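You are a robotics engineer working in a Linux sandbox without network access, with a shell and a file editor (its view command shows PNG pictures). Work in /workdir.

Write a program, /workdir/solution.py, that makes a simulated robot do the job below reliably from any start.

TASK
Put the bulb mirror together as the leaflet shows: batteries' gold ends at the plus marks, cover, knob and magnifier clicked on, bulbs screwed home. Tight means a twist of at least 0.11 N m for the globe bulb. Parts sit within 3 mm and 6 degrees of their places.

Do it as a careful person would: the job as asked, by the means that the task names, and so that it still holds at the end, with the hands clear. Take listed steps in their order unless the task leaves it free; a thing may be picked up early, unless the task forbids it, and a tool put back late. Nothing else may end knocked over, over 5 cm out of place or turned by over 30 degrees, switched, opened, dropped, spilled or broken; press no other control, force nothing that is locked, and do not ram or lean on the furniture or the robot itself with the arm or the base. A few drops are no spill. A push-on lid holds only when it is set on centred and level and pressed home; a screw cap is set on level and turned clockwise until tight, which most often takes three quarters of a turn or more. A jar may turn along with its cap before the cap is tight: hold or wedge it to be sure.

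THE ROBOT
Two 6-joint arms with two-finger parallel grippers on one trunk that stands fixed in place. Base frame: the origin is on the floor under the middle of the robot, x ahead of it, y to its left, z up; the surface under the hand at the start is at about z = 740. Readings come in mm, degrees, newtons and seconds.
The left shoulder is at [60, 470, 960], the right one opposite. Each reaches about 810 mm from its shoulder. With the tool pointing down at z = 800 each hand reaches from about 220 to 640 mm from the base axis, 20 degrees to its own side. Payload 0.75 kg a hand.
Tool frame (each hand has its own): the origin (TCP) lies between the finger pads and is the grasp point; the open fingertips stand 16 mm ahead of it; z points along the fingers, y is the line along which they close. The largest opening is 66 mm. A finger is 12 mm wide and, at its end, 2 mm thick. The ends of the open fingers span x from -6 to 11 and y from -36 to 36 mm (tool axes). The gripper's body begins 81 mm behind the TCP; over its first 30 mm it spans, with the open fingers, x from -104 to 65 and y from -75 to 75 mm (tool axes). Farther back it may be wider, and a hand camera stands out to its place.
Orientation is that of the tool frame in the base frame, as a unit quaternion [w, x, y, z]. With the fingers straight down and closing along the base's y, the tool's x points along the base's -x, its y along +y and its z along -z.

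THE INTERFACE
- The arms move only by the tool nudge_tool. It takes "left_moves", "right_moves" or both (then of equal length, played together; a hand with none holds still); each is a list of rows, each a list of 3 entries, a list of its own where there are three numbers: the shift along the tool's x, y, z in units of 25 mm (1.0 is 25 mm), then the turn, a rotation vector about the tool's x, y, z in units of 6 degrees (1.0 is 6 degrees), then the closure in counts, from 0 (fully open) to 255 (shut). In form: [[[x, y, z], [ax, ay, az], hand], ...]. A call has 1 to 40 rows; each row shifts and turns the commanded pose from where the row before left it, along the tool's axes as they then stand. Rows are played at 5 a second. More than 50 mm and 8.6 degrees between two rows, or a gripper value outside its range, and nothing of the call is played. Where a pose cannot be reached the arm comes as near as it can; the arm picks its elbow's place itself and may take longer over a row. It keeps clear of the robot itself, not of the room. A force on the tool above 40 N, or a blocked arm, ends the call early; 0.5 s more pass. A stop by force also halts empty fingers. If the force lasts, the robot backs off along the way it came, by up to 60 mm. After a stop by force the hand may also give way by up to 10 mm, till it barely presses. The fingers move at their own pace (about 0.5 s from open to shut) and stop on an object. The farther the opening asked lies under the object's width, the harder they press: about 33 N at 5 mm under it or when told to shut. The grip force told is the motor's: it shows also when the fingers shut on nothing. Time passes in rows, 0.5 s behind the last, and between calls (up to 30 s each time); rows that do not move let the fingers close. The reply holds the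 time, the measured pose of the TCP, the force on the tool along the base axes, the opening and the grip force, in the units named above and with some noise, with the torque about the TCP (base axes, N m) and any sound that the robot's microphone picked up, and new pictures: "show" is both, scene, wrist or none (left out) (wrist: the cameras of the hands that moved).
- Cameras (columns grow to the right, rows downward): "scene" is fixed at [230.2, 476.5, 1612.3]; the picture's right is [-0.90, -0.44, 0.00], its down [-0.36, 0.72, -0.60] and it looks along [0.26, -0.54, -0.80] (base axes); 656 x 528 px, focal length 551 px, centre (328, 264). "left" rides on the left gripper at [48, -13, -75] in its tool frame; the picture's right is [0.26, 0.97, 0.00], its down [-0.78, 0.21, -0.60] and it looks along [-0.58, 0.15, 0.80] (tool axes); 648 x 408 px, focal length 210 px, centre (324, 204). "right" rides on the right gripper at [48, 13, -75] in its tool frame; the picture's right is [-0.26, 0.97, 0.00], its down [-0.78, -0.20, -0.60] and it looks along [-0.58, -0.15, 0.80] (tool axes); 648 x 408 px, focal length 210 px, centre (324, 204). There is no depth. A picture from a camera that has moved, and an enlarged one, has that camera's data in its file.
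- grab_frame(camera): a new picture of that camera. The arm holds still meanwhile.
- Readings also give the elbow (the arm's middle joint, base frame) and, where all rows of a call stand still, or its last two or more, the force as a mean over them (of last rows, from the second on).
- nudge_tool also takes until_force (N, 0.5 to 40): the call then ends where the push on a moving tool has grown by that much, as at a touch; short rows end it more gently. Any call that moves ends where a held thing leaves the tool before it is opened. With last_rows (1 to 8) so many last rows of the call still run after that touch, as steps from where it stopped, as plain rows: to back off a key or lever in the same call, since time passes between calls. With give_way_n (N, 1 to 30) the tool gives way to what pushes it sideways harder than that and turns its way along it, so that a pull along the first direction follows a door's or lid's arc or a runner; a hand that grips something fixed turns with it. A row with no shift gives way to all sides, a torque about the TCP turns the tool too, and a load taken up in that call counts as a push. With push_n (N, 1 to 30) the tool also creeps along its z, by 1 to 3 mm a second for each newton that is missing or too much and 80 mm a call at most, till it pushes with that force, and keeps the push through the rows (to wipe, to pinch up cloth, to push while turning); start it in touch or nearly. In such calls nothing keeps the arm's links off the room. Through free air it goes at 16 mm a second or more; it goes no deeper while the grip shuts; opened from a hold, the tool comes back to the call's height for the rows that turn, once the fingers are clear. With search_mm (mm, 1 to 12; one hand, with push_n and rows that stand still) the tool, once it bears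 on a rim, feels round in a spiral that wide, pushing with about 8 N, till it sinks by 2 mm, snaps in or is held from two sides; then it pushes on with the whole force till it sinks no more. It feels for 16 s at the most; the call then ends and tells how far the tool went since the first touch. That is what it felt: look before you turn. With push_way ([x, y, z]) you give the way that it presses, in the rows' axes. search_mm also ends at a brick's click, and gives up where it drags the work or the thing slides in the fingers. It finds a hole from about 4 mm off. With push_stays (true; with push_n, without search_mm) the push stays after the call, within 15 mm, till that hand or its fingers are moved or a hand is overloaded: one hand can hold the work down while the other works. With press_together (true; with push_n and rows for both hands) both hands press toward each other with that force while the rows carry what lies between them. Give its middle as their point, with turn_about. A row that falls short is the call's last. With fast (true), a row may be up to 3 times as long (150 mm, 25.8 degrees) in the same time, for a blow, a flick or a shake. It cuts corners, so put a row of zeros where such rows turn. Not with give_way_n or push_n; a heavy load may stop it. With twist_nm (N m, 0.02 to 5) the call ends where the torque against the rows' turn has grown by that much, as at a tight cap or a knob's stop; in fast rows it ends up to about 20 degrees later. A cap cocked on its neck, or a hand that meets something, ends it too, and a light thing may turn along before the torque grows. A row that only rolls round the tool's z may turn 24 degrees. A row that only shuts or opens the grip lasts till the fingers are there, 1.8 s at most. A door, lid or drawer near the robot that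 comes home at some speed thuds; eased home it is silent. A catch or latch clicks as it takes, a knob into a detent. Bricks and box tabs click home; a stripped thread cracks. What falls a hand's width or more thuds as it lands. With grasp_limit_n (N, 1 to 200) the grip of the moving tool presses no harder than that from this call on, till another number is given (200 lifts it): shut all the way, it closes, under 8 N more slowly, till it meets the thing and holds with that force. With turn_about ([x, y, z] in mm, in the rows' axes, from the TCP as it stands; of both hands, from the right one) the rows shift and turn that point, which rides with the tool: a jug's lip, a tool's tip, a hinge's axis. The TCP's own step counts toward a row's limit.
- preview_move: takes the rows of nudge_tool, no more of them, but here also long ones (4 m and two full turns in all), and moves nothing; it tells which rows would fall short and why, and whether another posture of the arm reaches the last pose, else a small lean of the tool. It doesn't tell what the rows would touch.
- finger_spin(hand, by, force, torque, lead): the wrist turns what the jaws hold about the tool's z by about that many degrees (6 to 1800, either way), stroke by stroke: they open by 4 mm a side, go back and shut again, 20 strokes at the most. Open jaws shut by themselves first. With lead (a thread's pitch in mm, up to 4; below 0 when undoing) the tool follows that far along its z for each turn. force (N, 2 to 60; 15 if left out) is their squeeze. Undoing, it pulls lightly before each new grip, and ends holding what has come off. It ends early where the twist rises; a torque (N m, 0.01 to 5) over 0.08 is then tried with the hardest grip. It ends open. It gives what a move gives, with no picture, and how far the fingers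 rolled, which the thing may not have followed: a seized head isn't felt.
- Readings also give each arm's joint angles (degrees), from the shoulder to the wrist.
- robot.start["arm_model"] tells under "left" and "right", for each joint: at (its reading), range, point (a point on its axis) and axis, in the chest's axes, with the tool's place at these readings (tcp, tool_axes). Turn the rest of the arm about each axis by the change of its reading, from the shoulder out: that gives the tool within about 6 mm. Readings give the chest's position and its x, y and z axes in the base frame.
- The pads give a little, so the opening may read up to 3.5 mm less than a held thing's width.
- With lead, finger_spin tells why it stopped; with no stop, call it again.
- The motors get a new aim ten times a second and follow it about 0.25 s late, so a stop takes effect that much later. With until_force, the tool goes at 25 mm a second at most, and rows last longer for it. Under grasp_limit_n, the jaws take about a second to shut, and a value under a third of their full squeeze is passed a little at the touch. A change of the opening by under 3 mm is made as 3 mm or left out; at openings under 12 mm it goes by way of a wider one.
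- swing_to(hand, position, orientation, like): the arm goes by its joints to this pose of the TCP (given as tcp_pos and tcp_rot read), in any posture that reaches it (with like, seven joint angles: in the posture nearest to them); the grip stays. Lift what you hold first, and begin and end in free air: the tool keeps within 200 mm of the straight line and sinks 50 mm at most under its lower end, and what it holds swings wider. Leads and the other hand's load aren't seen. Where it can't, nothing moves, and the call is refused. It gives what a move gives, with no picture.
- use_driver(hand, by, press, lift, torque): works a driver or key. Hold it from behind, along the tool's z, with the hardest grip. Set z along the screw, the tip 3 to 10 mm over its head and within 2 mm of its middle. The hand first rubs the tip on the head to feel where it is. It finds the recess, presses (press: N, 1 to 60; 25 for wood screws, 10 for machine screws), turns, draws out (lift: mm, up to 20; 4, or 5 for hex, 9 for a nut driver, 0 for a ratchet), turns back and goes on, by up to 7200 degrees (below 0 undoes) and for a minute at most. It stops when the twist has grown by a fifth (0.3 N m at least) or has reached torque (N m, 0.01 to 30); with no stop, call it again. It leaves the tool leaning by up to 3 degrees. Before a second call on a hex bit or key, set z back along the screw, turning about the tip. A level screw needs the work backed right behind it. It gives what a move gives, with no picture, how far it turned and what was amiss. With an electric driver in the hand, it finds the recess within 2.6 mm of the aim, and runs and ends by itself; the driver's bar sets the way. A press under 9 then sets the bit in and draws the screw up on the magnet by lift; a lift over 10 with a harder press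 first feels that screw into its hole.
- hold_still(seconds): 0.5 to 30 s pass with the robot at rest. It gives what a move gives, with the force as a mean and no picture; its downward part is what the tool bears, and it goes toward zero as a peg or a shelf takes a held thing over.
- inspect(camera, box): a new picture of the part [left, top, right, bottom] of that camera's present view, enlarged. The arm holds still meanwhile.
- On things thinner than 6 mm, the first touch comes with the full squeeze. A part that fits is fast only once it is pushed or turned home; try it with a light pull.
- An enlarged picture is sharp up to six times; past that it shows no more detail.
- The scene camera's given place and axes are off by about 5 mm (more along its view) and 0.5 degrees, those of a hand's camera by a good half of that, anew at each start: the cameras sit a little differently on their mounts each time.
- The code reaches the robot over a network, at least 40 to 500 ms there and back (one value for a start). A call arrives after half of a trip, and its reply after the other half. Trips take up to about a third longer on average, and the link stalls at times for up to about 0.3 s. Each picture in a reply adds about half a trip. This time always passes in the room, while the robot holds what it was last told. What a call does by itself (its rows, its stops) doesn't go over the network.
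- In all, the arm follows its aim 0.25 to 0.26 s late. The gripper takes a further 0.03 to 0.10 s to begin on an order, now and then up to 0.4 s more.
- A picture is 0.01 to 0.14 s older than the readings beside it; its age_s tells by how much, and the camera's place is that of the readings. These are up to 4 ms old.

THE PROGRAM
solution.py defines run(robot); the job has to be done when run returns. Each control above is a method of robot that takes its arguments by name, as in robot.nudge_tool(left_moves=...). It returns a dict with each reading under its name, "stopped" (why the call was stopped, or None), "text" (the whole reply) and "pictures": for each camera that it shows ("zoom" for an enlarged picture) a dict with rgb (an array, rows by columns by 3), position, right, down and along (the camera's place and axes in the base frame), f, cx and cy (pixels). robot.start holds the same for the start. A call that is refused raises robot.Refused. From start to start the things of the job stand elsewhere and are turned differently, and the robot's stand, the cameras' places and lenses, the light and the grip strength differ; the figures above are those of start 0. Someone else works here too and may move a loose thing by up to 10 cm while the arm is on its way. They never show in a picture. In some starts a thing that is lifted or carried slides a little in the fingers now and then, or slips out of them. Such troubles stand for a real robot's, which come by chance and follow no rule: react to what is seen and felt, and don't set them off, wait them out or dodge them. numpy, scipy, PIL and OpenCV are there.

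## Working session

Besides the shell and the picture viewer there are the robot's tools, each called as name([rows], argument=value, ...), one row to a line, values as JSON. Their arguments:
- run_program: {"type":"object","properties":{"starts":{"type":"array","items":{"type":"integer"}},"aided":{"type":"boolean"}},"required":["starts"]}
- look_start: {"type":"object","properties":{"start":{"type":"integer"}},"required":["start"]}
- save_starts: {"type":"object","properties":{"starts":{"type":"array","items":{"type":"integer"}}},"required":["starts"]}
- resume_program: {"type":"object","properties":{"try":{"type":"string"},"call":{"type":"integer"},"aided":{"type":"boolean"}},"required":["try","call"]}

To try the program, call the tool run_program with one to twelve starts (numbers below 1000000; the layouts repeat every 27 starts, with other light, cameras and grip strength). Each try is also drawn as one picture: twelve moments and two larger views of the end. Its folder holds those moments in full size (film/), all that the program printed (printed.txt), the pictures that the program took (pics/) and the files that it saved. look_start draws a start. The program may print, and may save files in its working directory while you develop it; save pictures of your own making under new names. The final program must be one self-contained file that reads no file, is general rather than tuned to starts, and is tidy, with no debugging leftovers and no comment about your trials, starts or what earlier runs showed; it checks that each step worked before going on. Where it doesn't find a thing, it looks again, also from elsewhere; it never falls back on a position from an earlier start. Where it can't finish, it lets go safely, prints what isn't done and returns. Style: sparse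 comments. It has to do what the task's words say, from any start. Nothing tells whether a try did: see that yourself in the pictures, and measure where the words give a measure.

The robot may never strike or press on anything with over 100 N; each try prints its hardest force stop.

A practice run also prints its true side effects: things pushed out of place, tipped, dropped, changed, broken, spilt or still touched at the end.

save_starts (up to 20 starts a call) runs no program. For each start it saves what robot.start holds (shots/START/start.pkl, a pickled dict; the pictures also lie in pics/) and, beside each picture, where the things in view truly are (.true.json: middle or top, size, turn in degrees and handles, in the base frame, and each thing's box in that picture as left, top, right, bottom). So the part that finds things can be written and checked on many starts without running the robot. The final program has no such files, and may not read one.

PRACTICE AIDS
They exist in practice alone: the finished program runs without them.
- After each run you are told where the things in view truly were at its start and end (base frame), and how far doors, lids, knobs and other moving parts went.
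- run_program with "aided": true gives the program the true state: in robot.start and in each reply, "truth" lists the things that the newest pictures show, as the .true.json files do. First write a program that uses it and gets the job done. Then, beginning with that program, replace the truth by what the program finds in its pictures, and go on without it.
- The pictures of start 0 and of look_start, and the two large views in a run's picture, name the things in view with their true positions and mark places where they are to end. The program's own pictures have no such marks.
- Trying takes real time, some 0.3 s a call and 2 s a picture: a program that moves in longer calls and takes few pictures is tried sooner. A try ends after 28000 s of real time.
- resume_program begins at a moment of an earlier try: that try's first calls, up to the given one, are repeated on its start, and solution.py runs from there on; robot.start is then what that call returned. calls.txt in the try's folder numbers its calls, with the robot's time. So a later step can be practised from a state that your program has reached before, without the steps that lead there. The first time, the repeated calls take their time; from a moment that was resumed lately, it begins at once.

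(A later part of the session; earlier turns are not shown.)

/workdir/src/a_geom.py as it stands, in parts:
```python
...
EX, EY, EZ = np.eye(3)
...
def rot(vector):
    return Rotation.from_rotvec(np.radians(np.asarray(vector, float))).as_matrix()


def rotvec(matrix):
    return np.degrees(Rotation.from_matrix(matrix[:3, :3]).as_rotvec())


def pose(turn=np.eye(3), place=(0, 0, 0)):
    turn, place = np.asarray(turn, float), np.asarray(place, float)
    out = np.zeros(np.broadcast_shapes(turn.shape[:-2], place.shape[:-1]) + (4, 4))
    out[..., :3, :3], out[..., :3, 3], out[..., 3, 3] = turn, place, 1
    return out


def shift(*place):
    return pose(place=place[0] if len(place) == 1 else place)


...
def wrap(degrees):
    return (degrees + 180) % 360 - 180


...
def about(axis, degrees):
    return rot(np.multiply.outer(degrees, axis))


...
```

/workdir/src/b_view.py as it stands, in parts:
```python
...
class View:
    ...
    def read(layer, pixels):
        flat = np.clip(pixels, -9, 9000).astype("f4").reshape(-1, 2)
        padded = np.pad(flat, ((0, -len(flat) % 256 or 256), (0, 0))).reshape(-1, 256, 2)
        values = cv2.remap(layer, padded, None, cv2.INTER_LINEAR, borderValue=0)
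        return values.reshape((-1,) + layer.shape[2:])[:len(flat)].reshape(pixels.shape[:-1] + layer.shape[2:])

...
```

```bash
cd /workdir; cat src/a_geom.py src/b_view.py src/c_models.py
```

```text
"""Assembles the bulb mirror: batteries, cover, knob, magnifier, then the six bulbs."""
import math

import cv2
import numpy as np
from numpy.linalg import inv, norm
from scipy.spatial.transform import Rotation

EX, EY, EZ = np.eye(3)
TABLE = 740.0


# ---------------------------------------------------------------- geometry (mm, degrees)

def rot(vector):
    return Rotation.from_rotvec(np.radians(np.asarray(vector, float))).as_matrix()


def rotvec(matrix):
    return np.degrees(Rotation.from_matrix(matrix[:3, :3]).as_rotvec())


def pose(turn=np.eye(3), place=(0, 0, 0)):
    turn, place = np.asarray(turn, float), np.asarray(place, float)
    out = np.zeros(np.broadcast_shapes(turn.shape[:-2], place.shape[:-1]) + (4, 4))
    out[..., :3, :3], out[..., :3, 3], out[..., 3, 3] = turn, place, 1
    return out


def shift(*place):
    return pose(place=place[0] if len(place) == 1 else place)


def apply(frame, points):
    return np.asarray(points, float) @ frame[:3, :3].T + frame[:3, 3]


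def unit(v):
    v = np.asarray(v, float)
    return v / np.maximum(norm(v, axis=-1, keepdims=True), 1e-9)


def angle(a, b):
    return np.degrees(np.arccos(np.clip((unit(a) * unit(b)).sum(-1), -1, 1)))


def wrap(degrees):
    return (degrees + 180) % 360 - 180


def heading(v):
    return math.degrees(math.atan2(v[1], v[0]))


def swing(a, b):
    """The least rotation that takes direction a to direction b."""
    axis = np.cross(a, b)
    if norm(axis) < 1e-9:
        axis = np.cross(a, [0.6, 0.8, 0.01])
    return rot(unit(axis) * angle(a, b))


def about(axis, degrees):
    return rot(np.multiply.outer(degrees, axis))


def level(frame, z):
    return pose(about(EZ, heading(frame[:, 0])), [frame[0, 3], frame[1, 3], z])


# ---------------------------------------------------------------- pictures and edge fitting

def ramp(x, low, high):
    return np.clip((x - low) / (high - low), 0, 1)


class View:
    """A picture with its camera. Colours are told apart against the table's colour."""

    def __init__(self, picture, frame=None, balance=(1, 1, 1)):
        self.frame = self.given(picture) if frame is None else frame
        self.f = picture["f"]
        self.centre = np.array([picture["cx"], picture["cy"]]) - 0.5
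        self.raw = picture["rgb"]
        self.height, self.width = self.raw.shape[:2]
        self.image = cv2.GaussianBlur(self.raw.astype("f4"), (0, 0), 0.8)
        self.free = np.ones(self.raw.shape[:2], "f4")
        self.balance = np.array(balance, "f4")

    @staticmethod
    def given(picture):
        u, _, v = np.linalg.svd(np.column_stack([picture[k] for k in ("right", "down", "along")]))
        return pose(u @ v, picture["position"])

    @property
    def eye(self):
        return self.frame[:3, 3]

    def depth(self, points):
        return (points - self.eye) @ self.frame[:3, 2]

    def project(self, points):
        local = (points - self.eye) @ self.frame[:3, :3]
        return self.centre + self.f * local[..., :2] / np.maximum(local[..., 2:], 1.0)

    def ray(self, pixels):
        flat = (np.asarray(pixels, float) - self.centre) / self.f
        return np.concatenate([flat, np.ones_like(flat[..., :1])], -1) @ self.frame[:3, :3].T

    def on_plane(self, pixels, z):
        ray = self.ray(pixels)
        return self.eye + ray * (z - self.eye[2]) / np.minimum(ray[..., 2:], -1e-3)

    @staticmethod
    def read(layer, pixels):
        flat = np.clip(pixels, -9, 9000).astype("f4").reshape(-1, 2)
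        padded = np.pad(flat, ((0, -len(flat) % 256 or 256), (0, 0))).reshape(-1, 256, 2)
        values = cv2.remap(layer, padded, None, cv2.INTER_LINEAR, borderValue=0)
        return values.reshape((-1,) + layer.shape[2:])[:len(flat)].reshape(pixels.shape[:-1] + layer.shape[2:])

    def sees(self, points):
        return self.read(self.free, self.project(points)) * (self.depth(points) > 15) > 0.99

    def hide(self, points, margin=2):
        """Leaves the outline of these points out of all fits."""
        points = points[self.depth(points) > 3]
        if len(points) > 2:
            hull = cv2.convexHull(np.clip(self.project(points), -2e4, 2e4).round().astype("i4"))
            cv2.fillConvexPoly(self.free, hull, 0)
            cv2.polylines(self.free, [hull], True, 0, max(1, int(2 * margin)))

    def table_colour(self):
        x, y = np.meshgrid(np.arange(350, 760, 6.0), np.arange(-650, 380, 6.0))
        colours = self.read(self.image, self.project(pose(place=np.dstack([x, y, 0 * x + TABLE]))[..., :3, 3]))
        colours = colours.reshape(-1, 3) + 4
        red = np.log(colours[:, 0] / colours[:, 1])
        colours = colours[(colours[:, 1] > 95) & (colours[:, 1] < 225) & (red > -0.25) & (red < 0.07)]
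        return np.median(colours / colours[:, 1:2], axis=0)

    def hues(self, colours):
        """Redness and blueness as log ratios to green, and brightness."""
        logs = np.log((colours + 4) / self.balance)
        return logs[..., 0] - logs[..., 1], logs[..., 2] - logs[..., 1], colours[..., 1]

    def likeness(self, kind, colours):
        red, blue, light = self.hues(colours)
        if kind == "copper":
            return ramp(red, 0.12, 0.22) * ramp(red - blue, 0.22, 0.38) * ramp(blue + red, -0.2, -0.08) * ramp(light, 25, 45)
        if kind == "white":
            return ramp(red, -0.03, 0.02) * ramp(red - blue, 0.26, 0.16) * ramp(light, 95, 135)
        if kind == "cream":
            return ramp(red, -0.02, 0.03) * ramp(blue, -0.015, -0.05) * ramp(red, 0.26, 0.19) * ramp(light, 95, 135)
        if kind == "navy":
            return ramp(blue, 0.1, 0.22) * ramp(red, -0.5, -0.38)
        if kind == "gold":
            return ramp(blue + 0.6 * red, -0.17, -0.33) * ramp(red, 0.05, 0.13) * ramp(light, 30, 50)
        if kind == "teal":
            return ramp(red, -0.13, -0.25) * ramp(blue, 0.16, 0.08)
        if kind == "grey":
            return ramp(red, -0.03, 0.03) * ramp(red - blue, 0.3, 0.2)
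        if kind == "table":
            return ramp(abs(red), 0.075, 0.045) * ramp(abs(blue), 0.07, 0.04) * ramp(light, 55, 80)
        if kind == "dark":
            return ramp(light, 105, 75) * ramp(red, -0.12, -0.04) * ramp(abs(blue), 0.25, 0.15)
        return np.ones_like(light)

    def layer(self, kind):
        return (self.likeness(kind, self.image) * self.free).astype("f4")


def outline(view, points, spacing):
    """Evenly spaced points on the outline of a convex body, each with the way the outline runs."""
    pixels = view.project(points)
    ring = cv2.convexHull(pixels.astype("f4"), clockwise=True, returnPoints=False)[:, 0]
    a, b = ring, np.roll(ring, -1)
    lengths = norm(pixels[b] - pixels[a], axis=1) + 1e-6
    ends = np.cumsum(lengths)
    marks = np.linspace(0, ends[-1], int(np.clip(ends[-1] / spacing, 16, 160)), endpoint=False) + 1e-3
    k = np.minimum(np.searchsorted(ends, marks), len(ends) - 1)
    share = 1 - (ends[k] - marks) / lengths[k]
    way = points[b[k]] - points[a[k]]
    return points[a[k]] + way * share[:, None], unit(way)


def find_edges(view, points, ways, style, span):
    """Looks across each model edge for the picture's edge.

    style = (colour inside, colour outside, weights of the step in red, green and blue going out).
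    """
    inside, outside, step = style
    pixels = view.project(points)
    along = unit(view.project(points + 0.05 * ways) - pixels)
    out = np.column_stack([-along[:, 1], along[:, 0]])
    steps = np.arange(-2 * span - 8, 2 * span + 9) / 2
    line = pixels[:, None] + out[:, None] * steps[:, None]
    colours = sum(view.read(view.image, line + k * along[:, None]) for k in (-1.2, 0, 1.2)) / 3
    free = view.read(view.free, line) > 0.99
    change = colours[:, 10:-6] - colours[:, 6:-10]
    contrast = change @ step if step else norm(change, axis=2) / 1.7
    within, beyond = view.likeness(inside, colours), 1.0
    if outside == "other":
        beyond = 1 - 0.9 * np.minimum(within[:, 12:-4], within[:, 15:-1])
    elif outside:
        beyond = view.likeness(outside, colours)
        beyond = np.maximum(beyond[:, 12:-4], beyond[:, 15:-1])
    within = np.maximum.reduce([within[:, 1:-15], within[:, 3:-13], within[:, 5:-11]])
    peak = np.zeros_like(contrast, bool)
    peak[:, 1:-1] = (contrast[:, 1:-1] >= contrast[:, :-2]) & (contrast[:, 1:-1] > contrast[:, 2:])
    offsets = steps[8:-8]
    score = np.sqrt(np.clip(contrast - 4, 0, 50)) * within * beyond * (1 - 0.45 * (offsets / span) ** 2)
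    score *= peak & free[:, 4:-12] & free[:, 12:-4]
    rows, k = np.arange(len(points)), np.clip(score.argmax(1), 1, len(offsets) - 2)
    a, b, c = contrast[rows, k - 1], contrast[rows, k], contrast[rows, k + 1]
    offset = offsets[k] + 0.5 * np.clip(0.5 * (c - a) / np.maximum(2 * b - a - c, 1e-6), -1, 1)
    seen = view.sees(points)
    return pixels + out * offset[:, None], out, seen & (score[rows, k] > 0.8), seen


class Fit:
    """The pose of a model that best lays its edges on those of one or more views.

    slack: how far the guess may be off, in degrees about and mm along the model's axes.
    """

    def __init__(self, views, model, guess, slack, spans=(8, 5, 3, 2)):
        self.pose = guess
        prior = np.diag(1 / np.array(slack, float) ** 2)
        for span in spans:
            pairs = self._match(views, model, span)
            for _ in range(3):
                slopes, errors = self._errors(pairs)
                weights = 1 / (1 + (errors / (0.3 * span)) ** 2) ** 2
                step = inv(guess) @ self.pose
                self.firmness = 0.35 * (slopes.T * weights) @ slopes / (0.25 * span) ** 2 + prior
                pull = 0.35 * (slopes.T * weights) @ errors / (0.25 * span) ** 2
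                move = np.linalg.solve(self.firmness, pull - prior @ np.r_[rotvec(step), step[:3, 3]])
                self.pose = self.pose @ pose(rot(move[:3]), move[3:])
        errors = self._errors(pairs)[1]
        self.hits = int((abs(errors) < 0.55 * spans[-1]).sum())
        self.share = self.hits / max(self.seen, 1)

    def _match(self, views, model, span):
        pairs, self.seen = [], 0
        for view in views:
            for points, ways, style in model(view, self.pose):
                if len(points):
                    found, out, good, seen = find_edges(view, points, ways, style, span)
                    self.seen += int(seen.sum())
                    pairs.append((view, apply(inv(self.pose), points[good]), found[good], out[good]))
        return pairs

    def _errors(self, pairs):
        slopes, errors = [np.zeros((0, 6))], [np.zeros(0)]
        for view, local, found, out in pairs:
            points = apply(self.pose, local)
            pixels = view.project(points)
            tilt = -((pixels - view.centre) * out).sum(1, keepdims=True)
            push = np.hstack([view.f * out, tilt]) / view.depth(points)[:, None]
            push = push @ view.frame[:3, :3].T @ self.pose[:3, :3]
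            slopes.append(np.hstack([np.radians(np.cross(local, push)), push]))
            errors.append(((found - pixels) * out).sum(1))
        return np.vstack(slopes), np.concatenate(errors)

    def doubt(self, point=(0, 0, 0)):
        """Spread in mm of a model point, along the model's axes."""
        slope = np.hstack([np.radians(np.cross(np.eye(3), point)).T, np.eye(3)])
        return np.sqrt(np.diag(slope @ inv(self.firmness) @ slope.T))


def search(view, probes, guess, slack, count=500, rounds=6, seed=0):
    """The pose near the guess at which model points fall best on their colours.

    probes: (points, layer, weight), each layer being 1 on its colour and 0 off it.
    """
    chance = np.random.default_rng(seed)
    probes = [(points, (2 * layer - 1) * view.free, weight) for points, layer, weight in probes]
    slack = np.array(slack, float)
    middle, spread = np.zeros(6), np.diag(slack ** 2)
    for _ in range(rounds):
        moves = chance.multivariate_normal(middle, spread, count)
        moves[0] = middle
        poses = guess @ pose(rot(moves[:, :3]), moves[:, 3:])
        score = -0.004 * ((moves / slack) ** 2).sum(1)
        for points, layer, weight in probes:
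            placed = points @ poses[:, :3, :3].transpose(0, 2, 1) + poses[:, None, :3, 3]
            score += weight * view.read(layer, view.project(placed)).mean(1)
        best = moves[np.argsort(-score)[:count // 14]]
        middle, spread = best.mean(0), 1.3 * np.cov(best.T) + np.diag(slack ** 2) * 1e-3
    return poses[score.argmax()]


# ---------------------------------------------------------------- shapes

BRIGHTER, DARKER, BLUER = (0.3, 0.35, 0.35), (-0.4, -0.3, -0.3), (-0.3, 0.3, 1.0)


def circle(radius, z=0.0, count=48):
    a = np.linspace(0, 2 * math.pi, count, endpoint=False)
    return np.column_stack([radius * np.cos(a), radius * np.sin(a), np.full(count, z)])


def lathe(*rings):
    return np.vstack([circle(radius, z) for radius, z in rings])


def box(x, y, z):
    return np.array([(a, b, c) for a in x for b in y for c in z], float)


def rounded(x0, x1, y0, y1, radius, z=0.0, spacing=4.0):
    """Points and outward normals round a rectangle with round corners."""
    corners = [(x1 - radius, y1 - radius), (x0 + radius, y1 - radius),
               (x0 + radius, y0 + radius), (x1 - radius, y0 + radius)]
    points, normals = [], []
    for k, corner in enumerate(corners):
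        a, b = np.array([*corner, z]), np.array([*corners[(k + 1) % 4], z])
        for normal in about(EZ, 90 * k + np.arange(0, 91, 22.5)) @ EX:
            points.append(a + radius * normal)
            normals.append(normal)
        for u in np.linspace(0, 1, int(norm(b - a) / spacing) + 2)[1:-1]:
            points.append(a + (b - a) * u + radius * normal)
            normals.append(normal)
    return np.array(points), np.array(normals)


def flat_edge(frame, points, normals, style):
    return apply(frame, points), np.cross(EZ, normals) @ frame[:3, :3].T, style


# The fingers, in the tool's frame, for the +y finger with y counted from its tip.
FINGER_EDGES = [((15.2, 17.4, -19.1), (8.3, 3.5, 14.2), 24), ((5.4, 0.05, 16.7), (0.5, 0.05, 16.7), 5),
                ((-2.9, 0.3, 13.6), (-23.2, 5.8, -44.0), 34)]
FINGER_PIECES = [np.array([(7.9, 0, 16.7), (7.9, 2.8, 16.7), (-2, 0, 16.7), (-2, 2.8, 16.7),
                           (18, 4, -30), (17.5, 22, -30), (-18, 4.5, -30), (-18, 22, -30)]),
                 np.array([(17, 4, -28), (17, 36, -26), (-18, 4.5, -30), (-18, 36, -26),
                           (24, 8, -50), (23, 50, -42), (27, 8, -80), (27, 75, -80), (-36, 7, -80), (-36, 75, -80)])]


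def fingers(width):
    return [(piece + [0, width / 2, 0]) * [1, side, 1] for piece in FINGER_PIECES for side in (1, -1)]


def finger_edges(width):
    points, ways = [], []
    for side in (1, -1):
        for a, b, count in FINGER_EDGES:
            points.append((np.linspace(a, b, count) + [0, width / 2, 0]) * [1, side, 1])
            ways.append(np.tile(unit(np.subtract(b, a)) * [side, 1, side], (count, 1)))
    return np.vstack(points), np.vstack(ways)


# The mirror, in its own frame: the origin is the middle of its top face.
MIRROR_TOP = TABLE + 26
SOCKET_TOP = 17.6
LEFT_SOCKETS = [np.array([-118.0, y, 0]) for y in (90, 25, -40)]
RIGHT_SOCKETS = [np.array([118.0, y, 0]) for y in (90, 25, -40)]
SOCKETS = LEFT_SOCKETS + RIGHT_SOCKETS
BODY_EDGE = rounded(-150, 150, -118, 118, 12.3, spacing=6)
FRAME_EDGE = rounded(-86, 86, -59, 109, 6.2)
GLASS_EDGE = rounded(-83, 83, -56, 106, 3.2, 0.2, spacing=6)
HOLDER_EDGE = rounded(-90, 30, -103, -81, 2, spacing=5)


def mirror_edges(view, frame):
    eye = apply(inv(frame), view.eye)
    yield flat_edge(frame, *FRAME_EDGE, (None, "white", BLUER))

    points, normals = GLASS_EDGE
    wide = norm(view.project(apply(frame, points + 3 * normals)) - view.project(apply(frame, points)), axis=1) > 4
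    yield flat_edge(frame, points[wide], normals[wide], (None, "copper", (1, 0, -1)))

    points, normals = BODY_EDGE
    outward = ((eye - points) * normals).sum(1)
    points = points - 1.6 * np.where((outward < -eye[2])[:, None], normals, EZ)
    yield flat_edge(frame, points[outward < 0], normals[outward < 0], ("white", None, DARKER))
    open_side = outward > 0.35 * eye[2]
    yield flat_edge(frame, points[open_side] - 24.4 * EZ, normals[open_side], ("grey", "other", (-1.5, 1, 0.3)))

    points, normals = HOLDER_EDGE
    far = ((eye - points) * normals).sum(1) < 0
    plain = ~far | ((abs(normals[:, 1]) > 0.99) & (abs(abs(points[:, 0] + 30) - 28.5) < 8))
    yield flat_edge(frame, (points + 3 * np.outer(far, EZ))[plain], normals[plain], ("dark", "white", BRIGHTER))

    rim = circle(1, 0, 20)
    for socket in SOCKETS:
        if view.f * 25 / norm(eye - socket) > 18:
            yield flat_edge(frame, socket + 12.3 * rim + SOCKET_TOP * EZ, rim, (None, "white", BRIGHTER))


def mirror_probes(view):
    white = view.layer("white")
    copper = cv2.dilate(view.layer("copper"), np.ones((3, 3)))
    face = np.vstack([rounded(-143, 143, -113, 113.5, 10, spacing=14)[0], rounded(-95, 95, -68, 113.5, 6, spacing=14)[0]])
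    return [(face, white, 1.0), (rounded(-162, 162, -130, 130, 20, -8, 14)[0], 1 - white, 0.7),
            (rounded(-76, 76, -49, 99, 3, spacing=16)[0], 1 - white, 0.4),
            (rounded(-84.5, 84.5, -57.5, 107.5, 5, spacing=10)[0], copper, 0.5),
            (rounded(-84, 24, -97, -87, 2, 5, spacing=12)[0], 1 - white, 0.3)]
```

```bash
cd /workdir; cat src/x_core.py src/exp.py tools/ev1.py
```

```text
import math, time, pickle
import numpy as np, cv2
from scipy.spatial.transform import Rotation
np.set_printoptions(precision=1, suppress=True, linewidth=200)
LOG = open('log.txt', 'w')
def log(*a):
    print(*a, file=LOG); LOG.flush()
def q2R(q): return Rotation.from_quat([q[1], q[2], q[3], q[0]]).as_matrix()
def R2q(R):
    q = Rotation.from_matrix(R).as_quat(); return [q[3], q[0], q[1], q[2]]
def rv(v): return Rotation.from_rotvec(np.radians(np.asarray(v, float))).as_matrix()
def Rv(R): return np.degrees(Rotation.from_matrix(R).as_rotvec())
DOWN = np.diag([-1., 1, -1])
def down(yaw): return rv([0, 0, yaw]) @ DOWN
class X:
    def __init__(s, robot):
        s.r = robot; s.last = dict(robot.start); s.grip = dict(left=0, right=0); s.n = 0
        s.cmd = {h: s.pose(h) for h in ('left', 'right')}
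        s.rec = []
    def call(s, name, **k):
        r = getattr(s.r, name)(**k); s.n += 1
        s.last.update(r)
        s.rec.append((s.n, name, k, {a: b for a, b in r.items() if a != 'pictures'}))
        if r.get('stopped'): log('   stopped:', r['stopped'])
        return r
    def pose(s, h): return np.array(s.last[h + '_tcp_pos'], float), q2R(s.last[h + '_tcp_rot'])
    def rows(s, h, p, R, step=30, turn=8, grip=None, frm=None):
        p0, R0 = frm or s.cmd[h]
        w = Rv(R0.T @ R); n = max(1, int(math.ceil(max(np.linalg.norm(p - p0) / step, np.linalg.norm(w) / turn))))
        out = []
        for i in range(n):
            Ri = R0 @ rv(w * i / n)
            out.append([list(Ri.T @ (p - p0) / n / 25), list(w / n / 6), s.grip[h] if grip is None else grip])
        return out
    def go(s, h, p, R=None, step=30, turn=8, grip=None, settle=0, **k):
        p = np.asarray(p, float); R = s.cmd[h][1] if R is None else R
        if grip is not None: s.grip[h] = grip
        rows = s.rows(h, p, R, step, turn) + [[[0, 0, 0], [0, 0, 0], s.grip[h]]] * settle
        r = s.call('nudge_tool', **{h + '_moves': rows}, **k)
        s.cmd[h] = (p, R)
        q, Q = s.pose(h)
        log(s.n, h, 'cmd', p, 'got', q, 'err', q - p, 'rot', Rv(Q @ R.T), 'F', s.last[h + '_wrist_force'], 'w', s.last[h + '_width'], 'g', s.last[h + '_finger_force'])
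        return r
    def truth(s, name): return [t for t in s.last['truth'] if name in t['name']]
    def save(s): pickle.dump(s.rec, open('rec.pkl', 'wb'))
import pickle
L1, L2, L3 = 305.9, 300.0, 199.75
def joints(S, T):
    w = T[:3, 3] - L3 * T[:3, 2] - S; d = min(norm(w), L1 + L2 - .01)
    az = math.atan2(w[1], w[0]); el = math.acos((L1**2 + L2**2 - d*d) / 2 / L1 / L2)
    sh = math.atan2(math.hypot(*w[:2]), w[2]) - math.acos((L1**2 + d*d - L2**2) / 2 / L1 / d)
    az, sh, el = np.degrees([az, sh, el])
    M = (about(EZ, az) @ about(EY, sh + 90 - el)).T @ T[:3, :3]
    j5, j6 = np.degrees([math.atan2(M[1, 2], -M[2, 2]), math.acos(M[0, 2])])
    N = (about(EX, j5) @ about(EY, j6 + 90)).T @ M
    return np.array([az, sh, el, j5, j6, heading(N[:, 0])])
def build(S, p, z, roll):
    T = pose(swing(EZ, z), p); return T @ pose(about(EZ, roll - joints(S, T)[5]))
def run(robot):
    rng = np.random.default_rng(1); rec = []
    m = [t for t in robot.start['truth'] if t['name'] == 'bulb mirror'][0]
    def meas(r, h):
        q = r[h + '_tcp_rot']; return pose(Rotation.from_quat([*q[1:], q[0]]).as_matrix(), r[h + '_tcp_pos'])
    SS = dict(left=np.array([60, 470, 960.]), right=np.array([60, -470, 960.]))
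    cmd = {h: meas(robot.start, h) for h in SS}
    def go(h, T, show='none', grip=0):
        S = SS[h]; A = cmd[h]; ra, rb = joints(S, A)[5], joints(S, T)[5]
        n = int(max(2, norm(T[:3, 3] - A[:3, 3]) / 30, (abs(ra - rb) + angle(A[:3, 2], T[:3, 2]) + abs(joints(S, A)[0] - joints(S, T)[0])) / 7)) + 1
        rows = []; qs = [joints(S, A)]
        for u in np.arange(1, n + 1) / n:
            B = build(S, A[:3, 3] * (1 - u) + T[:3, 3] * u, unit(A[:3, 2] * (1 - u) + T[:3, 2] * u), ra + (rb - ra) * u)
            D = inv(cmd[h]) @ B; cmd[h] = B; qs.append(joints(S, B))
            rows.append([list(D[:3, 3] / 25), list(rotvec(D) / 6), grip])
        rows += [[[0, 0, 0], [0, 0, 0], grip]] * 2
        while len(rows) > 40:
            robot.nudge_tool(**{h + '_moves': rows[:30]}); rows = rows[30:]
        r = robot.nudge_tool(**{h + '_moves': rows}, show=show)
        if r['stopped']: print(r['stopped'])
        rec.append(dict(h=h, qs=np.array(qs), q=joints(S, meas(r, h)), T=meas(r, h), pic=r['pictures'].get(h) if show != 'none' else None, width=r[h + '_width'], force=r[h + '_wrist_force']))
    park = dict(left=build(SS['left'], [280, 520, 980], -EZ, 0), right=build(SS['right'], [280, -520, 980], -EZ, 0))
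    for h in SS: go(h, park[h])
    for h in SS:
        S = SS[h]; k = 0
        go(h, build(S, [400, 60 if h == 'left' else -150, 930], -EZ, 0), 'wrist')
        while k < 20:
            p = np.array([rng.uniform(340, 600), rng.uniform(-260, 130), rng.uniform(835, 900)])
            z = unit([rng.normal() * .35, rng.normal() * .35, -1])
            w = p - L3 * z - S
            if not 380 < norm(w) < 592 or angle(z, -EZ) > 38: continue
            T = build(S, p, z, rng.uniform(-165, 165)); q = joints(S, T)
            if q[4] > 115 or q[4] < 25: continue
            look = p + T[:3, :3] @ [-15, 0, 80]
            if norm(look[:2] - m['centre'][:2]) > 130: continue
            go(h, T, 'wrist'); k += 1
            if k % 4 == 0:
                for d in ([0, 0, 15], [0, 0, -15]): go(h, shift(d) @ cmd[h], 'wrist' if k % 8 == 0 else 'none')
        go(h, shift(0, 0, 50) @ cmd[h]); go(h, park[h])
    pickle.dump((m, rec), open('cal.pkl', 'wb'))
import pickle,time
for f in ('a_geom','b_view','c_models'): exec(open(f'src/{f}.py').read())
np.set_printoptions(precision=2,suppress=True,linewidth=200)
MOUNT={h:pose(np.array([[-.2562*s,-.7757,-.5768],[.9666,-.2053*s,-.1531*s],[0,-.5968,.8024]]),(48.2,12.75*s,-74.8)) for h,s in (('left',-1),('right',1))}
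def calib(pic,h,w):
    v=View(pic,MOUNT[h]); v.balance=np.array([.95,1,.97],'f4'); P,W=finger_edges(w); dark=v.layer('dark')
    px=v.project(P); al=unit(v.project(P+.05*W)-px); out=np.column_stack([-al[:,1],al[:,0]])
    side=lambda k: v.eye+v.ray(px+k*out)*v.depth(P)[:,None]
    g=search(v,[(side(-3),dark,1),(side(3),1-dark,1),(side(-8),dark,.5),(side(9),1-dark,.5)],np.eye(4),(.1,.1,.1,3,3,3))
    f=Fit([v],lambda v,T:[(apply(T,P),W@T[:3,:3].T,('dark',None,BRIGHTER))],g,(.25,.25,.25,4,4,4),(4,3,2))
    return inv(f.pose)@MOUNT[h],f
def draw(v,model,T,im=None,col=(255,0,255)):
    im=v.raw.copy() if im is None else im
    for P,W,st in model(v,T):
        for u,s in zip(v.project(P),v.sees(P)):
            if s: cv2.circle(im,tuple((u*16).astype(int)),12,col,-1,16,4)
    return im
if __name__=='__main__':
  res={}; ims=[]
  for s in (0,24,15):
    m,rec=pickle.load(open(f'runs/010_start{s}/cal.pkl','rb')); M=pose(about(EZ,m['yaw']),[*m['centre'][:2],766])
    for h in MOUNT:
        R=[r for r in rec if r['h']==h and r['pic'] is not None]
        cs=[calib(r['pic'],h,r['width']) for r in R[:6]]
        print(s,h,'mount',np.array([c[0][:3,3]-MOUNT[h][:3,3] for c in cs]).mean(0),np.array([c[0][:3,3] for c in cs]).std(0),np.array([c[1].share for c in cs]))
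        mount=cs[0][0]; bal=View(R[0]['pic']).table_colour(); D=np.eye(4); sh=[]
        for k,r in enumerate(R):
            t=time.time()
            v=View(r['pic'],r['T']@mount,bal)
            for p in fingers(r['width']): v.hide(apply(r['T'],p))
            v.frame=pose(D[:3,:3]@r['T'][:3,:3],r['T'][:3,3])@mount
            g=search(v,mirror_probes(v),M,(3,3,3,10,10,8) if k==0 else (1.5,1.5,1.5,7,7,6))
            f=Fit([v],mirror_edges,g,(3,3,3,10,10,10))
            true=M@inv(f.pose)@v.frame@inv(mount)
            if k==0: D=true@inv(r['T'])
            r['true']=true; r['share']=f.share; r['hits']=f.hits; r['doubt']=f.doubt(apply(inv(M),true[:3,3])); sh.append(f.share)
            im=draw(v,mirror_edges,f.pose); im[v.free==0]//=2; im[v.free==0]+=np.array([0,0,60],'u1'); ims.append((f.share,im)); r['pic']=None
        print('   share',np.array(sh),time.time()-t)
        print('   doubt',np.array([r['doubt'].max() for r in R]))
    res[s]=(M,rec)
  pickle.dump(res,open('/tmp/cal.pkl','wb'))
  ims.sort(key=lambda a:a[0]); ims=[i[1] for i in ims[:8]+ims[-1:]]
  cv2.imwrite('/tmp/a.png',np.vstack([np.hstack(ims[i:i+3]) for i in (0,3,6)])[...,::-1])
```

View /workdir/start0/pics/000_scene.png

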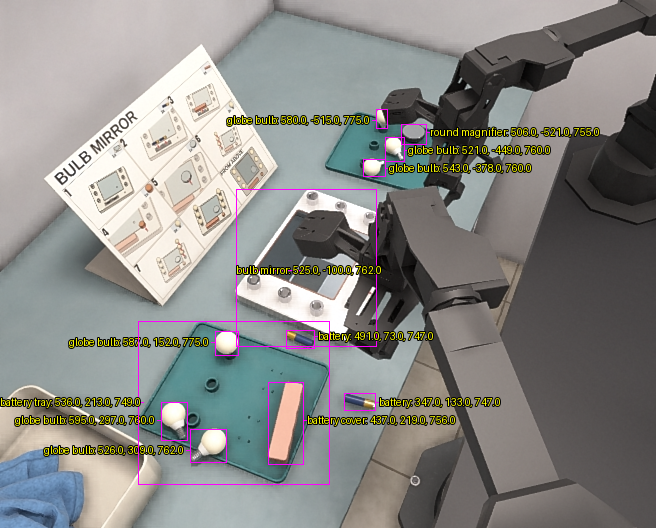

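```bash
cd /workdir; ls runs/004_start7/pics runs/009_start10/pics runs/009_start22/pics shots/0 shots/0/pics; python -c "
import json;d=json.load(open('shots/0/pics/000_scene.true.json'));
for t in (d if isinstance(d,list) else d['things']): print(t)"
```

```text
runs/004_start7/pics:
000_left.json
000_left.png
000_right.json
000_right.png
000_scene.json
000_scene.png
001_zoom.json
001_zoom.png
002_zoom.json
002_zoom.png
003_zoom.json
003_zoom.png
004_zoom.json
004_zoom.png
005_zoom.json
005_zoom.png
006_zoom.json
006_zoom.png
007_zoom.json
007_zoom.png
008_zoom.json
008_zoom.png
009_zoom.json
009_zoom.png
010_zoom.json
010_zoom.png
011_zoom.json
011_zoom.png
012_zoom.json
012_zoom.png

runs/009_start10/pics:
000_left.json
000_left.png
000_right.json
000_right.png
000_scene.json
000_scene.png
004_scene.json
004_scene.png
005_zoom.json
005_zoom.png
006_zoom.json
006_zoom.png
007_zoom.json
007_zoom.png
008_zoom.json
008_zoom.png
009_zoom.json
009_zoom.png
010_zoom.json
010_zoom.png
011_zoom.json
011_zoom.png
012_zoom.json
012_zoom.png
014_zoom.json
014_zoom.png
015_zoom.json
015_zoom.png
016_zoom.json
016_zoom.png
017_zoom.json
017_zoom.png
018_zoom.json
018_zoom.png
019_zoom.json
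019_zoom.png
020_zoom.json
020_zoom.png
021_zoom.json
021_zoom.png

runs/009_start22/pics:
000_left.json
000_left.png
000_right.json
000_right.png
000_scene.json
000_scene.png
004_scene.json
004_scene.png
005_zoom.json
005_zoom.png
006_zoom.json
006_zoom.png
007_zoom.json
007_zoom.png
008_zoom.json
008_zoom.png
009_zoom.json
009_zoom.png
010_zoom.json
010_zoom.png
011_zoom.json
011_zoom.png
012_zoom.json
012_zoom.png
013_zoom.json
013_zoom.png
014_zoom.json
014_zoom.png
015_zoom.json
015_zoom.png
016_zoom.json
016_zoom.png
017_zoom.json
017_zoom.png
018_zoom.json
018_zoom.png
019_zoom.json
019_zoom.png
020_zoom.json
020_zoom.png

shots/0:
pics
start.pkl

shots/0/pics:
000_left.json
000_left.png
000_left.true.json
000_right.json
000_right.png
000_right.true.json
000_scene.json
000_scene.png
000_scene.true.json
{'name': 'bulb mirror', 'centre': [525.0, -100.0, 762.0], 'size': [300.0, 236.0, 44.0], 'yaw': -90.0, 'tilt': 0, 'foot_top_z': [740.0, 784.0], 'box': [236, 189, 376, 346]}
{'name': 'battery', 'centre': [347.0, 133.0, 747.0], 'size': [50.0, 14.0, 14.0], 'yaw': -170.0, 'tilt': 0, 'foot_top_z': [740.0, 754.0], 'box': [344, 393, 375, 410]}
{'name': 'battery', 'centre': [491.0, 73.0, 747.0], 'size': [50.0, 14.0, 14.0], 'yaw': 1.0, 'tilt': 0, 'foot_top_z': [740.0, 754.0], 'box': [286, 330, 314, 348]}
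{'name': 'battery cover', 'centre': [437.0, 219.0, 756.0], 'size': [126.0, 29.0, 22.0], 'yaw': 106.0, 'tilt': 0, 'foot_top_z': [745.0, 766.0], 'box': [268, 382, 303, 464]}
{'name': 'dimmer knob', 'centre': [386.0, -294.0, 748.0], 'size': [28.0, 27.0, 16.0], 'yaw': -58.0, 'tilt': 0, 'foot_top_z': [740.0, 756.0]}
{'name': 'round magnifier', 'centre': [506.0, -521.0, 755.0], 'size': [56.0, 55.0, 20.0], 'yaw': 7.0, 'tilt': 0, 'foot_top_z': [745.0, 765.0], 'box': [401, 124, 426, 144]}
{'name': 'globe bulb', 'centre': [526.0, 309.0, 762.0], 'size': [38.0, 38.0, 61.0], 'yaw': 63.0, 'tilt': 81, 'foot_top_z': [738.0, 785.0], 'box': [190, 429, 226, 462]}
{'name': 'globe bulb', 'centre': [595.0, 297.0, 760.0], 'size': [38.0, 38.0, 61.0], 'yaw': 105.0, 'tilt': 73, 'foot_top_z': [729.0, 791.0], 'box': [161, 402, 187, 440]}
{'name': 'globe bulb', 'centre': [587.0, 152.0, 775.0], 'size': [38.0, 38.0, 61.0], 'yaw': -85.0, 'tilt': 0, 'foot_top_z': [745.0, 806.0], 'box': [215, 331, 238, 355]}
{'name': 'globe bulb', 'centre': [543.0, -378.0, 760.0], 'size': [38.0, 38.0, 61.0], 'yaw': -85.0, 'tilt': 72, 'foot_top_z': [730.0, 790.0], 'box': [363, 159, 385, 176]}
{'name': 'globe bulb', 'centre': [521.0, -449.0, 760.0], 'size': [38.0, 38.0, 61.0], 'yaw': -173.0, 'tilt': 73, 'foot_top_z': [729.0, 791.0], 'box': [385, 137, 404, 161]}
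{'name': 'globe bulb', 'centre': [580.0, -515.0, 775.0], 'size': [38.0, 38.0, 61.0], 'yaw': -85.0, 'tilt': 0, 'foot_top_z': [745.0, 806.0], 'box': [376, 109, 387, 128]}
{'name': 'battery tray', 'centre': [536.0, 213.0, 749.0], 'size': [210.0, 260.0, 19.0], 'yaw': -85.0, 'tilt': 0, 'foot_top_z': [740.0, 759.0], 'box': [138, 321, 329, 484]}
```

```bash
cd /workdir; cat tools/mont.py; tools/mont.py /tmp/a.png 4 0.6 runs/009_start10/pics/00[5-9]_zoom.png runs/009_start10/pics/01[0-2]_zoom.png runs/009_start22/pics/00[5-9]_zoom.png runs/009_start22/pics/01[0-2]_zoom.png
```

```text
#!/usr/bin/env python3
import sys
from PIL import Image, ImageDraw
import os
out=sys.argv[1]; cols=int(sys.argv[2]); scale=float(sys.argv[3]); fs=sys.argv[4:]
ims=[Image.open(f).convert('RGB') for f in fs]
ims=[im.resize((int(im.width*scale),int(im.height*scale)),Image.LANCZOS) if scale!=1 else im for im in ims]
w=max(i.width for i in ims); h=max(i.height for i in ims)
rows=(len(ims)+cols-1)//cols
M=Image.new('RGB',(w*cols,h*rows))
for j,(im,f) in enumerate(zip(ims,fs)):
    ImageDraw.Draw(im).text((3,3),os.path.basename(f)[:-4],fill=(255,255,0))
    M.paste(im,((j%cols)*w,(j//cols)*h))
M.save(out)
```

View /tmp/a.png

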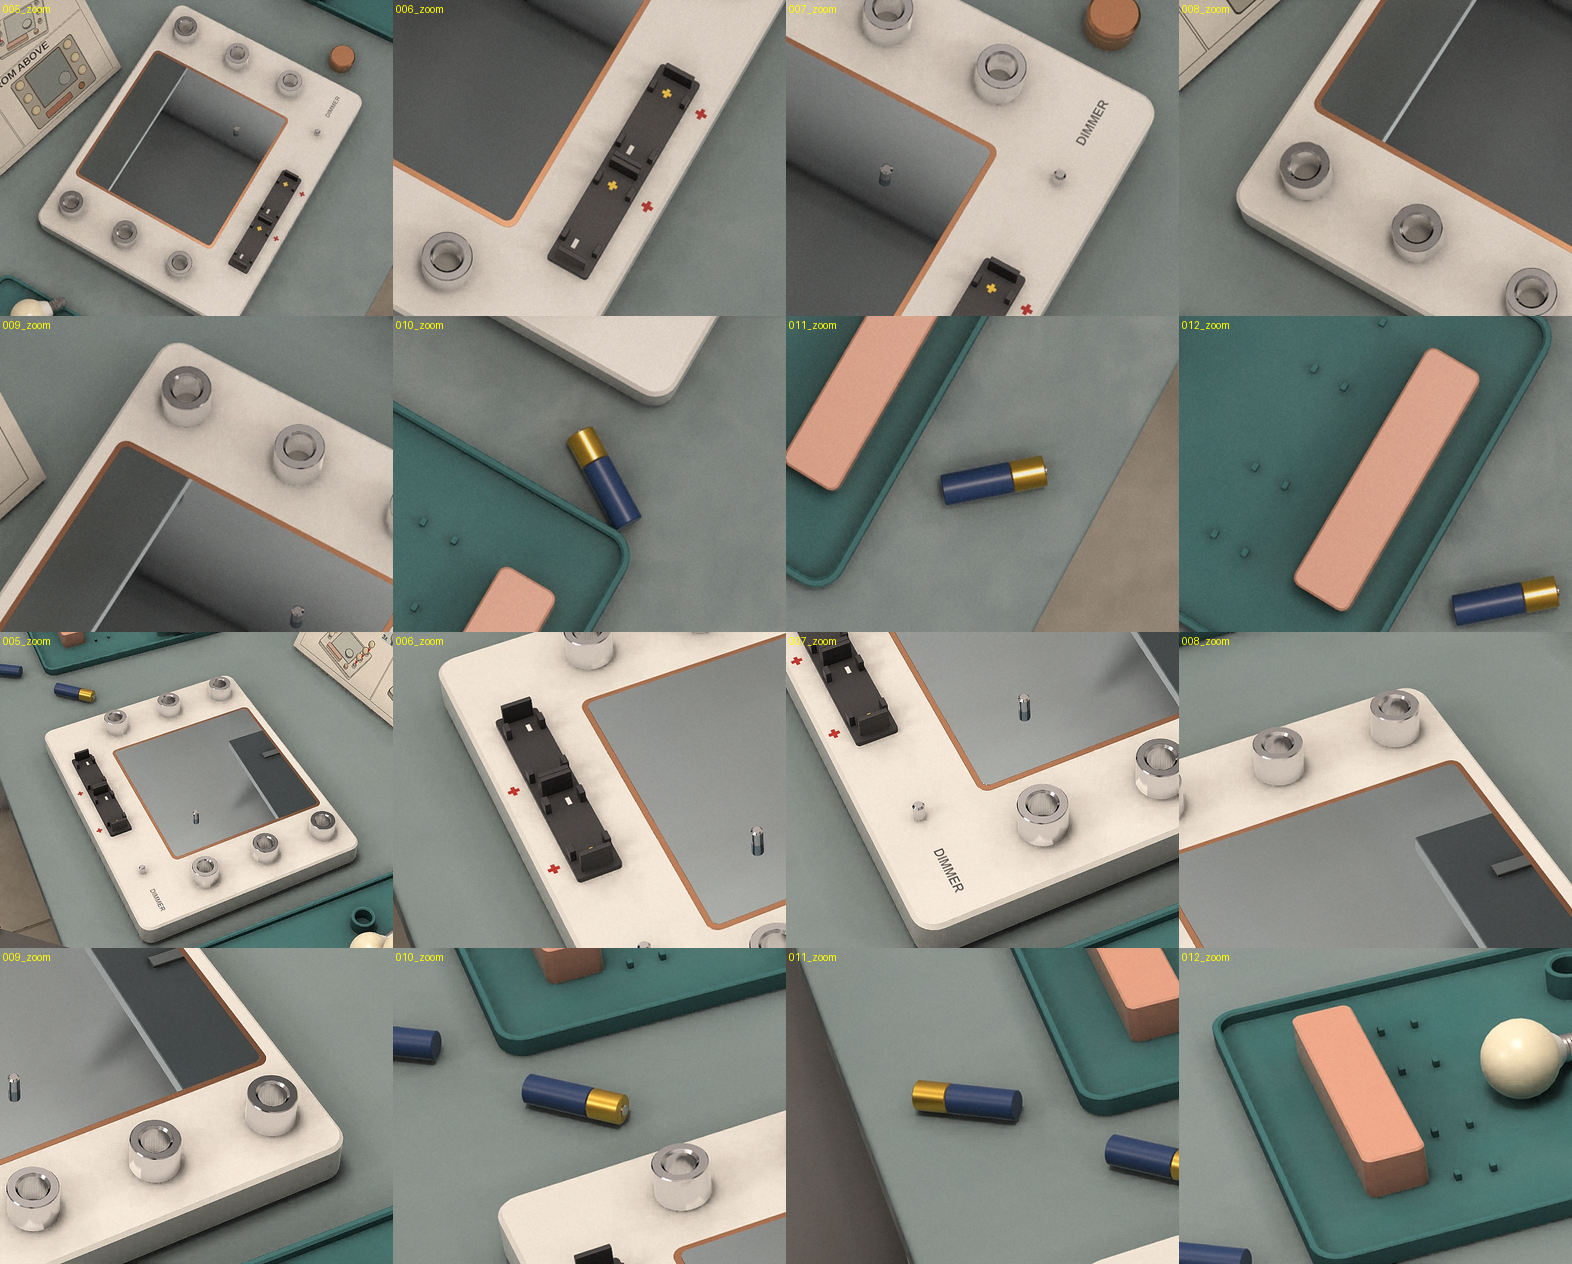

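```bash
cd /workdir; ls /tmp/cal.pkl || python tools/ev1.py >/dev/null; cat > tools/kin1.py <<'E'
import pickle
exec(open('src/a_geom.py').read())
from scipy.optimize import least_squares
np.set_printoptions(precision=2,suppress=True,linewidth=200)
L1, L2, L3 = 305.9, 300.0, 199.75
SS = dict(left=np.array([60, 470, 960.]), right=np.array([60, -470, 960.]))
def fk(S,q):
    A=about(EZ,q[0])@about(EY,q[1]); e=S+A@EZ*L1
    B=about(EZ,q[0])@about(EY,q[1]+90-q[2]); 
    w=e+B@EX*L2
    R=B@about(EX,q[3])@about(EY,q[4]+90)@about(EZ,q[5])
    return pose(R,w+R[:,2]*L3)
res=pickle.load(open('/tmp/cal.pkl','rb'))
for s,(M,rec) in res.items():
  for h in SS:
    R=[r for r in rec if r['h']==h and 'true' in r and r['share']>0.82]
    S=SS[h]
    print(s,h,len(R),'fk check',np.abs(fk(S,R[3]['q'])-R[3]['T']).max())
    def err(r,T):
        return np.r_[(r['true'][:3,3]-T[:3,3]), rotvec(r['true'][:3,:3]@T[:3,:3].T)]
    E=np.array([err(r,r['T']) for r in R]); print('  raw mean',E.mean(0),'std',E.std(0))
    def pred(p,r):
        T=fk(S,r['q']+p[:6]); return pose(rot(p[9:12]),p[6:9])@shift(-S)@T@pose(rot(p[12:15]),p[15:18])
    def f(p,sl):
        return np.r_[np.concatenate([err(r,shift(S)@pred(p,r))*[1,1,1,3,3,3] for r in R]),p/sl]
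    for name,sl in (('joints',np.r_[[3]*6,[1e-3]*12]),('joints+base',np.r_[[3]*6,[3]*3,[1e-3]*9]),('all',np.r_[[3]*6,[3]*3,[1]*3,[1]*3,[3]*3])):
        o=least_squares(f,np.zeros(18),args=(sl,),loss='soft_l1',f_scale=2)
        E=np.array([err(r,shift(S)@pred(o.x,r)) for r in R]); print('  ',name,'rms',np.sqrt((E**2).mean(0)),'p',o.x[sl>.01])
E
python tools/kin1.py
```

```text
/tmp/cal.pkl
0 left 22 fk check 2.2737367544323206e-13
  raw mean [-2.73 -5.04  0.32  0.72 -3.26 -2.66] std [1.34 1.66 1.74 0.25 0.41 0.67]
   joints rms [0.53 0.67 0.6  0.14 0.18 0.13] p [-1.1  -0.58 -1.35  2.49 -2.3   1.3 ]
   joints+base rms [0.42 0.34 0.56 0.09 0.09 0.09] p [-0.62 -0.12 -0.65  2.34 -2.1   1.8  -4.95 -1.65  0.77]
   all rms [0.15 0.38 0.33 0.08 0.08 0.09] p [-0.64 -0.38 -0.64  2.13 -2.07  1.55 -3.93 -1.34  0.08  0.37 -0.09 -0.07  0.02  0.01  0.17  0.33  0.13 -0.55]
0 right 17 fk check 1.1368683772161603e-13
  raw mean [-2.31  6.03  0.96 -1.42 -2.71  2.62] std [1.45 3.13 2.62 0.47 0.38 0.61]
   joints rms [0.42 0.76 0.49 0.29 0.3  0.24] p [ 1.43 -0.44 -0.83 -3.01 -1.71 -0.04]
   joints+base rms [0.32 0.3  0.43 0.22 0.2  0.12] p [ 0.82  0.05 -0.08 -2.94 -1.53 -0.66 -5.57  2.62  0.54]
   all rms [0.24 0.23 0.32 0.08 0.16 0.06] p [ 0.89 -0.13 -0.18 -2.84 -1.51 -0.45 -4.18  1.85 -0.46 -0.23 -0.09  0.1  -0.26 -0.02 -0.05  0.26 -0.15 -0.65]
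24 left 23 fk check 5.684341886080802e-14
  raw mean [-1.17 -1.51 -1.55  1.23 -1.54 -0.38] std [0.95 1.1  1.16 0.44 0.36 0.31]
   joints rms [0.46 1.04 0.85 0.28 0.23 0.11] p [-0.77  0.12 -0.04  2.26 -0.24 -0.89]
   joints+base rms [0.45 1.01 0.84 0.28 0.23 0.1 ] p [-0.68  0.06 -0.24  2.24 -0.36 -0.79 -0.46 -0.92  0.52]
   all rms [0.48 0.91 0.51 0.18 0.14 0.11] p [-0.62  0.06 -0.15  1.89 -0.44 -0.72 -0.62 -0.3   0.98  0.38 -0.33 -0.07  0.3   0.06 -0.08  0.04  0.22  0.2 ]
24 right 16 fk check 3.410605131648481e-13
  raw mean [-1.76  4.47 -1.44 -3.41 -3.01  3.01] std [2.95 3.73 4.04 0.61 0.59 0.76]
   joints rms [0.72 0.48 0.38 0.25 0.15 0.15] p [ 1.99  0.33  0.39 -5.05 -0.28  0.88]
   joints+base rms [0.32 0.29 0.34 0.14 0.07 0.07] p [ 1.48  0.27  0.01 -5.05 -0.56  0.4  -2.23  4.3   1.38]
   all rms [0.18 0.18 0.17 0.09 0.05 0.05] p [ 1.37  0.07 -0.01 -4.88 -0.49  0.35 -1.66  4.23  0.52 -0.28 -0.06  0.15 -0.08  0.    0.04  0.32  0.11 -0.39]
15 left 23 fk check 1.1368683772161603e-13
  raw mean [-2.05 -3.17  3.02 -0.13 -0.98 -1.18] std [0.78 1.22 1.34 0.21 0.27 0.16]
   joints rms [0.79 0.74 1.07 0.11 0.18 0.11] p [-0.5  -0.49 -0.51  0.65 -0.81  0.49]
   joints+base rms [0.74 0.61 1.09 0.11 0.18 0.09] p [-0.31 -0.19 -0.1   0.62 -0.74  0.69 -2.24 -0.32  0.72]
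   all rms [0.64 0.31 0.94 0.07 0.14 0.06] p [-0.17 -0.49  0.06  0.91 -0.62  0.7  -3.26 -1.3  -0.36  0.03  0.5  -0.02  0.05  0.07  0.08  0.43  0.   -0.85]
15 right 14 fk check 2.2737367544323206e-13
  raw mean [-0.61  1.21  0.12 -1.38 -0.94  1.61] std [1.04 1.   1.55 0.16 0.18 0.21]
   joints rms [0.45 0.35 0.28 0.1  0.13 0.07] p [ 0.65  0.19  0.53 -1.76  0.46 -0.37]
   joints+base rms [0.24 0.37 0.3  0.1  0.1  0.05] p [ 0.59  0.06  0.14 -1.75  0.27 -0.45  0.5   1.14  0.8 ]
   all rms [0.13 0.17 0.12 0.05 0.06 0.05] p [ 0.52 -0.25  0.07 -1.97  0.14 -0.38  0.41  1.79  0.41 -0.06  0.37  0.06 -0.1   0.08 -0.04  0.44  0.03 -0.85]
```

```bash
cd /workdir; cat > tools/kin2.py <<'E'
import pickle
exec(open('src/a_geom.py').read())
import matplotlib; matplotlib.use('Agg'); import matplotlib.pyplot as plt
np.set_printoptions(precision=2,suppress=True,linewidth=200)
res=pickle.load(open('/tmp/cal.pkl','rb'))
fig,ax=plt.subplots(6,6,figsize=(20,14)); c=0
for s,(M,rec) in res.items():
  for h in ('left','right'):
    R=[r for r in rec if r['h']==h]
    for j in range(6):
        xs=[];ys=[];cs=[]
        for r in R:
            qs=r['qs'][:,j]; d=np.diff(qs); 
            # travel since last reversal
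            t=0
            for v in d[::-1]:
                if t*v<0 and abs(v)>0.02: break
                t+=v
            q=r['q']; reach=305.9*np.sin(np.radians(q[1]))+300*np.cos(np.radians(q[1]+90-q[2]))
            xs.append(np.sign(t)*np.log10(1+abs(t))); ys.append(wrap(q[j]-qs[-1])); cs.append(reach)
        ax[j,c].scatter(xs,ys,c=cs,s=14,cmap='jet'); ax[j,c].grid(); ax[j,c].set_title(f'{s} {h} j{j}',fontsize=8)
    c+=1
plt.tight_layout(); plt.savefig('/tmp/a.png',dpi=75)
E
python tools/kin2.py
```

```text
Traceback (most recent call last):
  File "/workdir/tools/kin2.py", line 3, in <module>
    import matplotlib; matplotlib.use('Agg'); import matplotlib.pyplot as plt
    ^^^^^^^^^^^^^^^^^
ModuleNotFoundError: No module named 'matplotlib'
```

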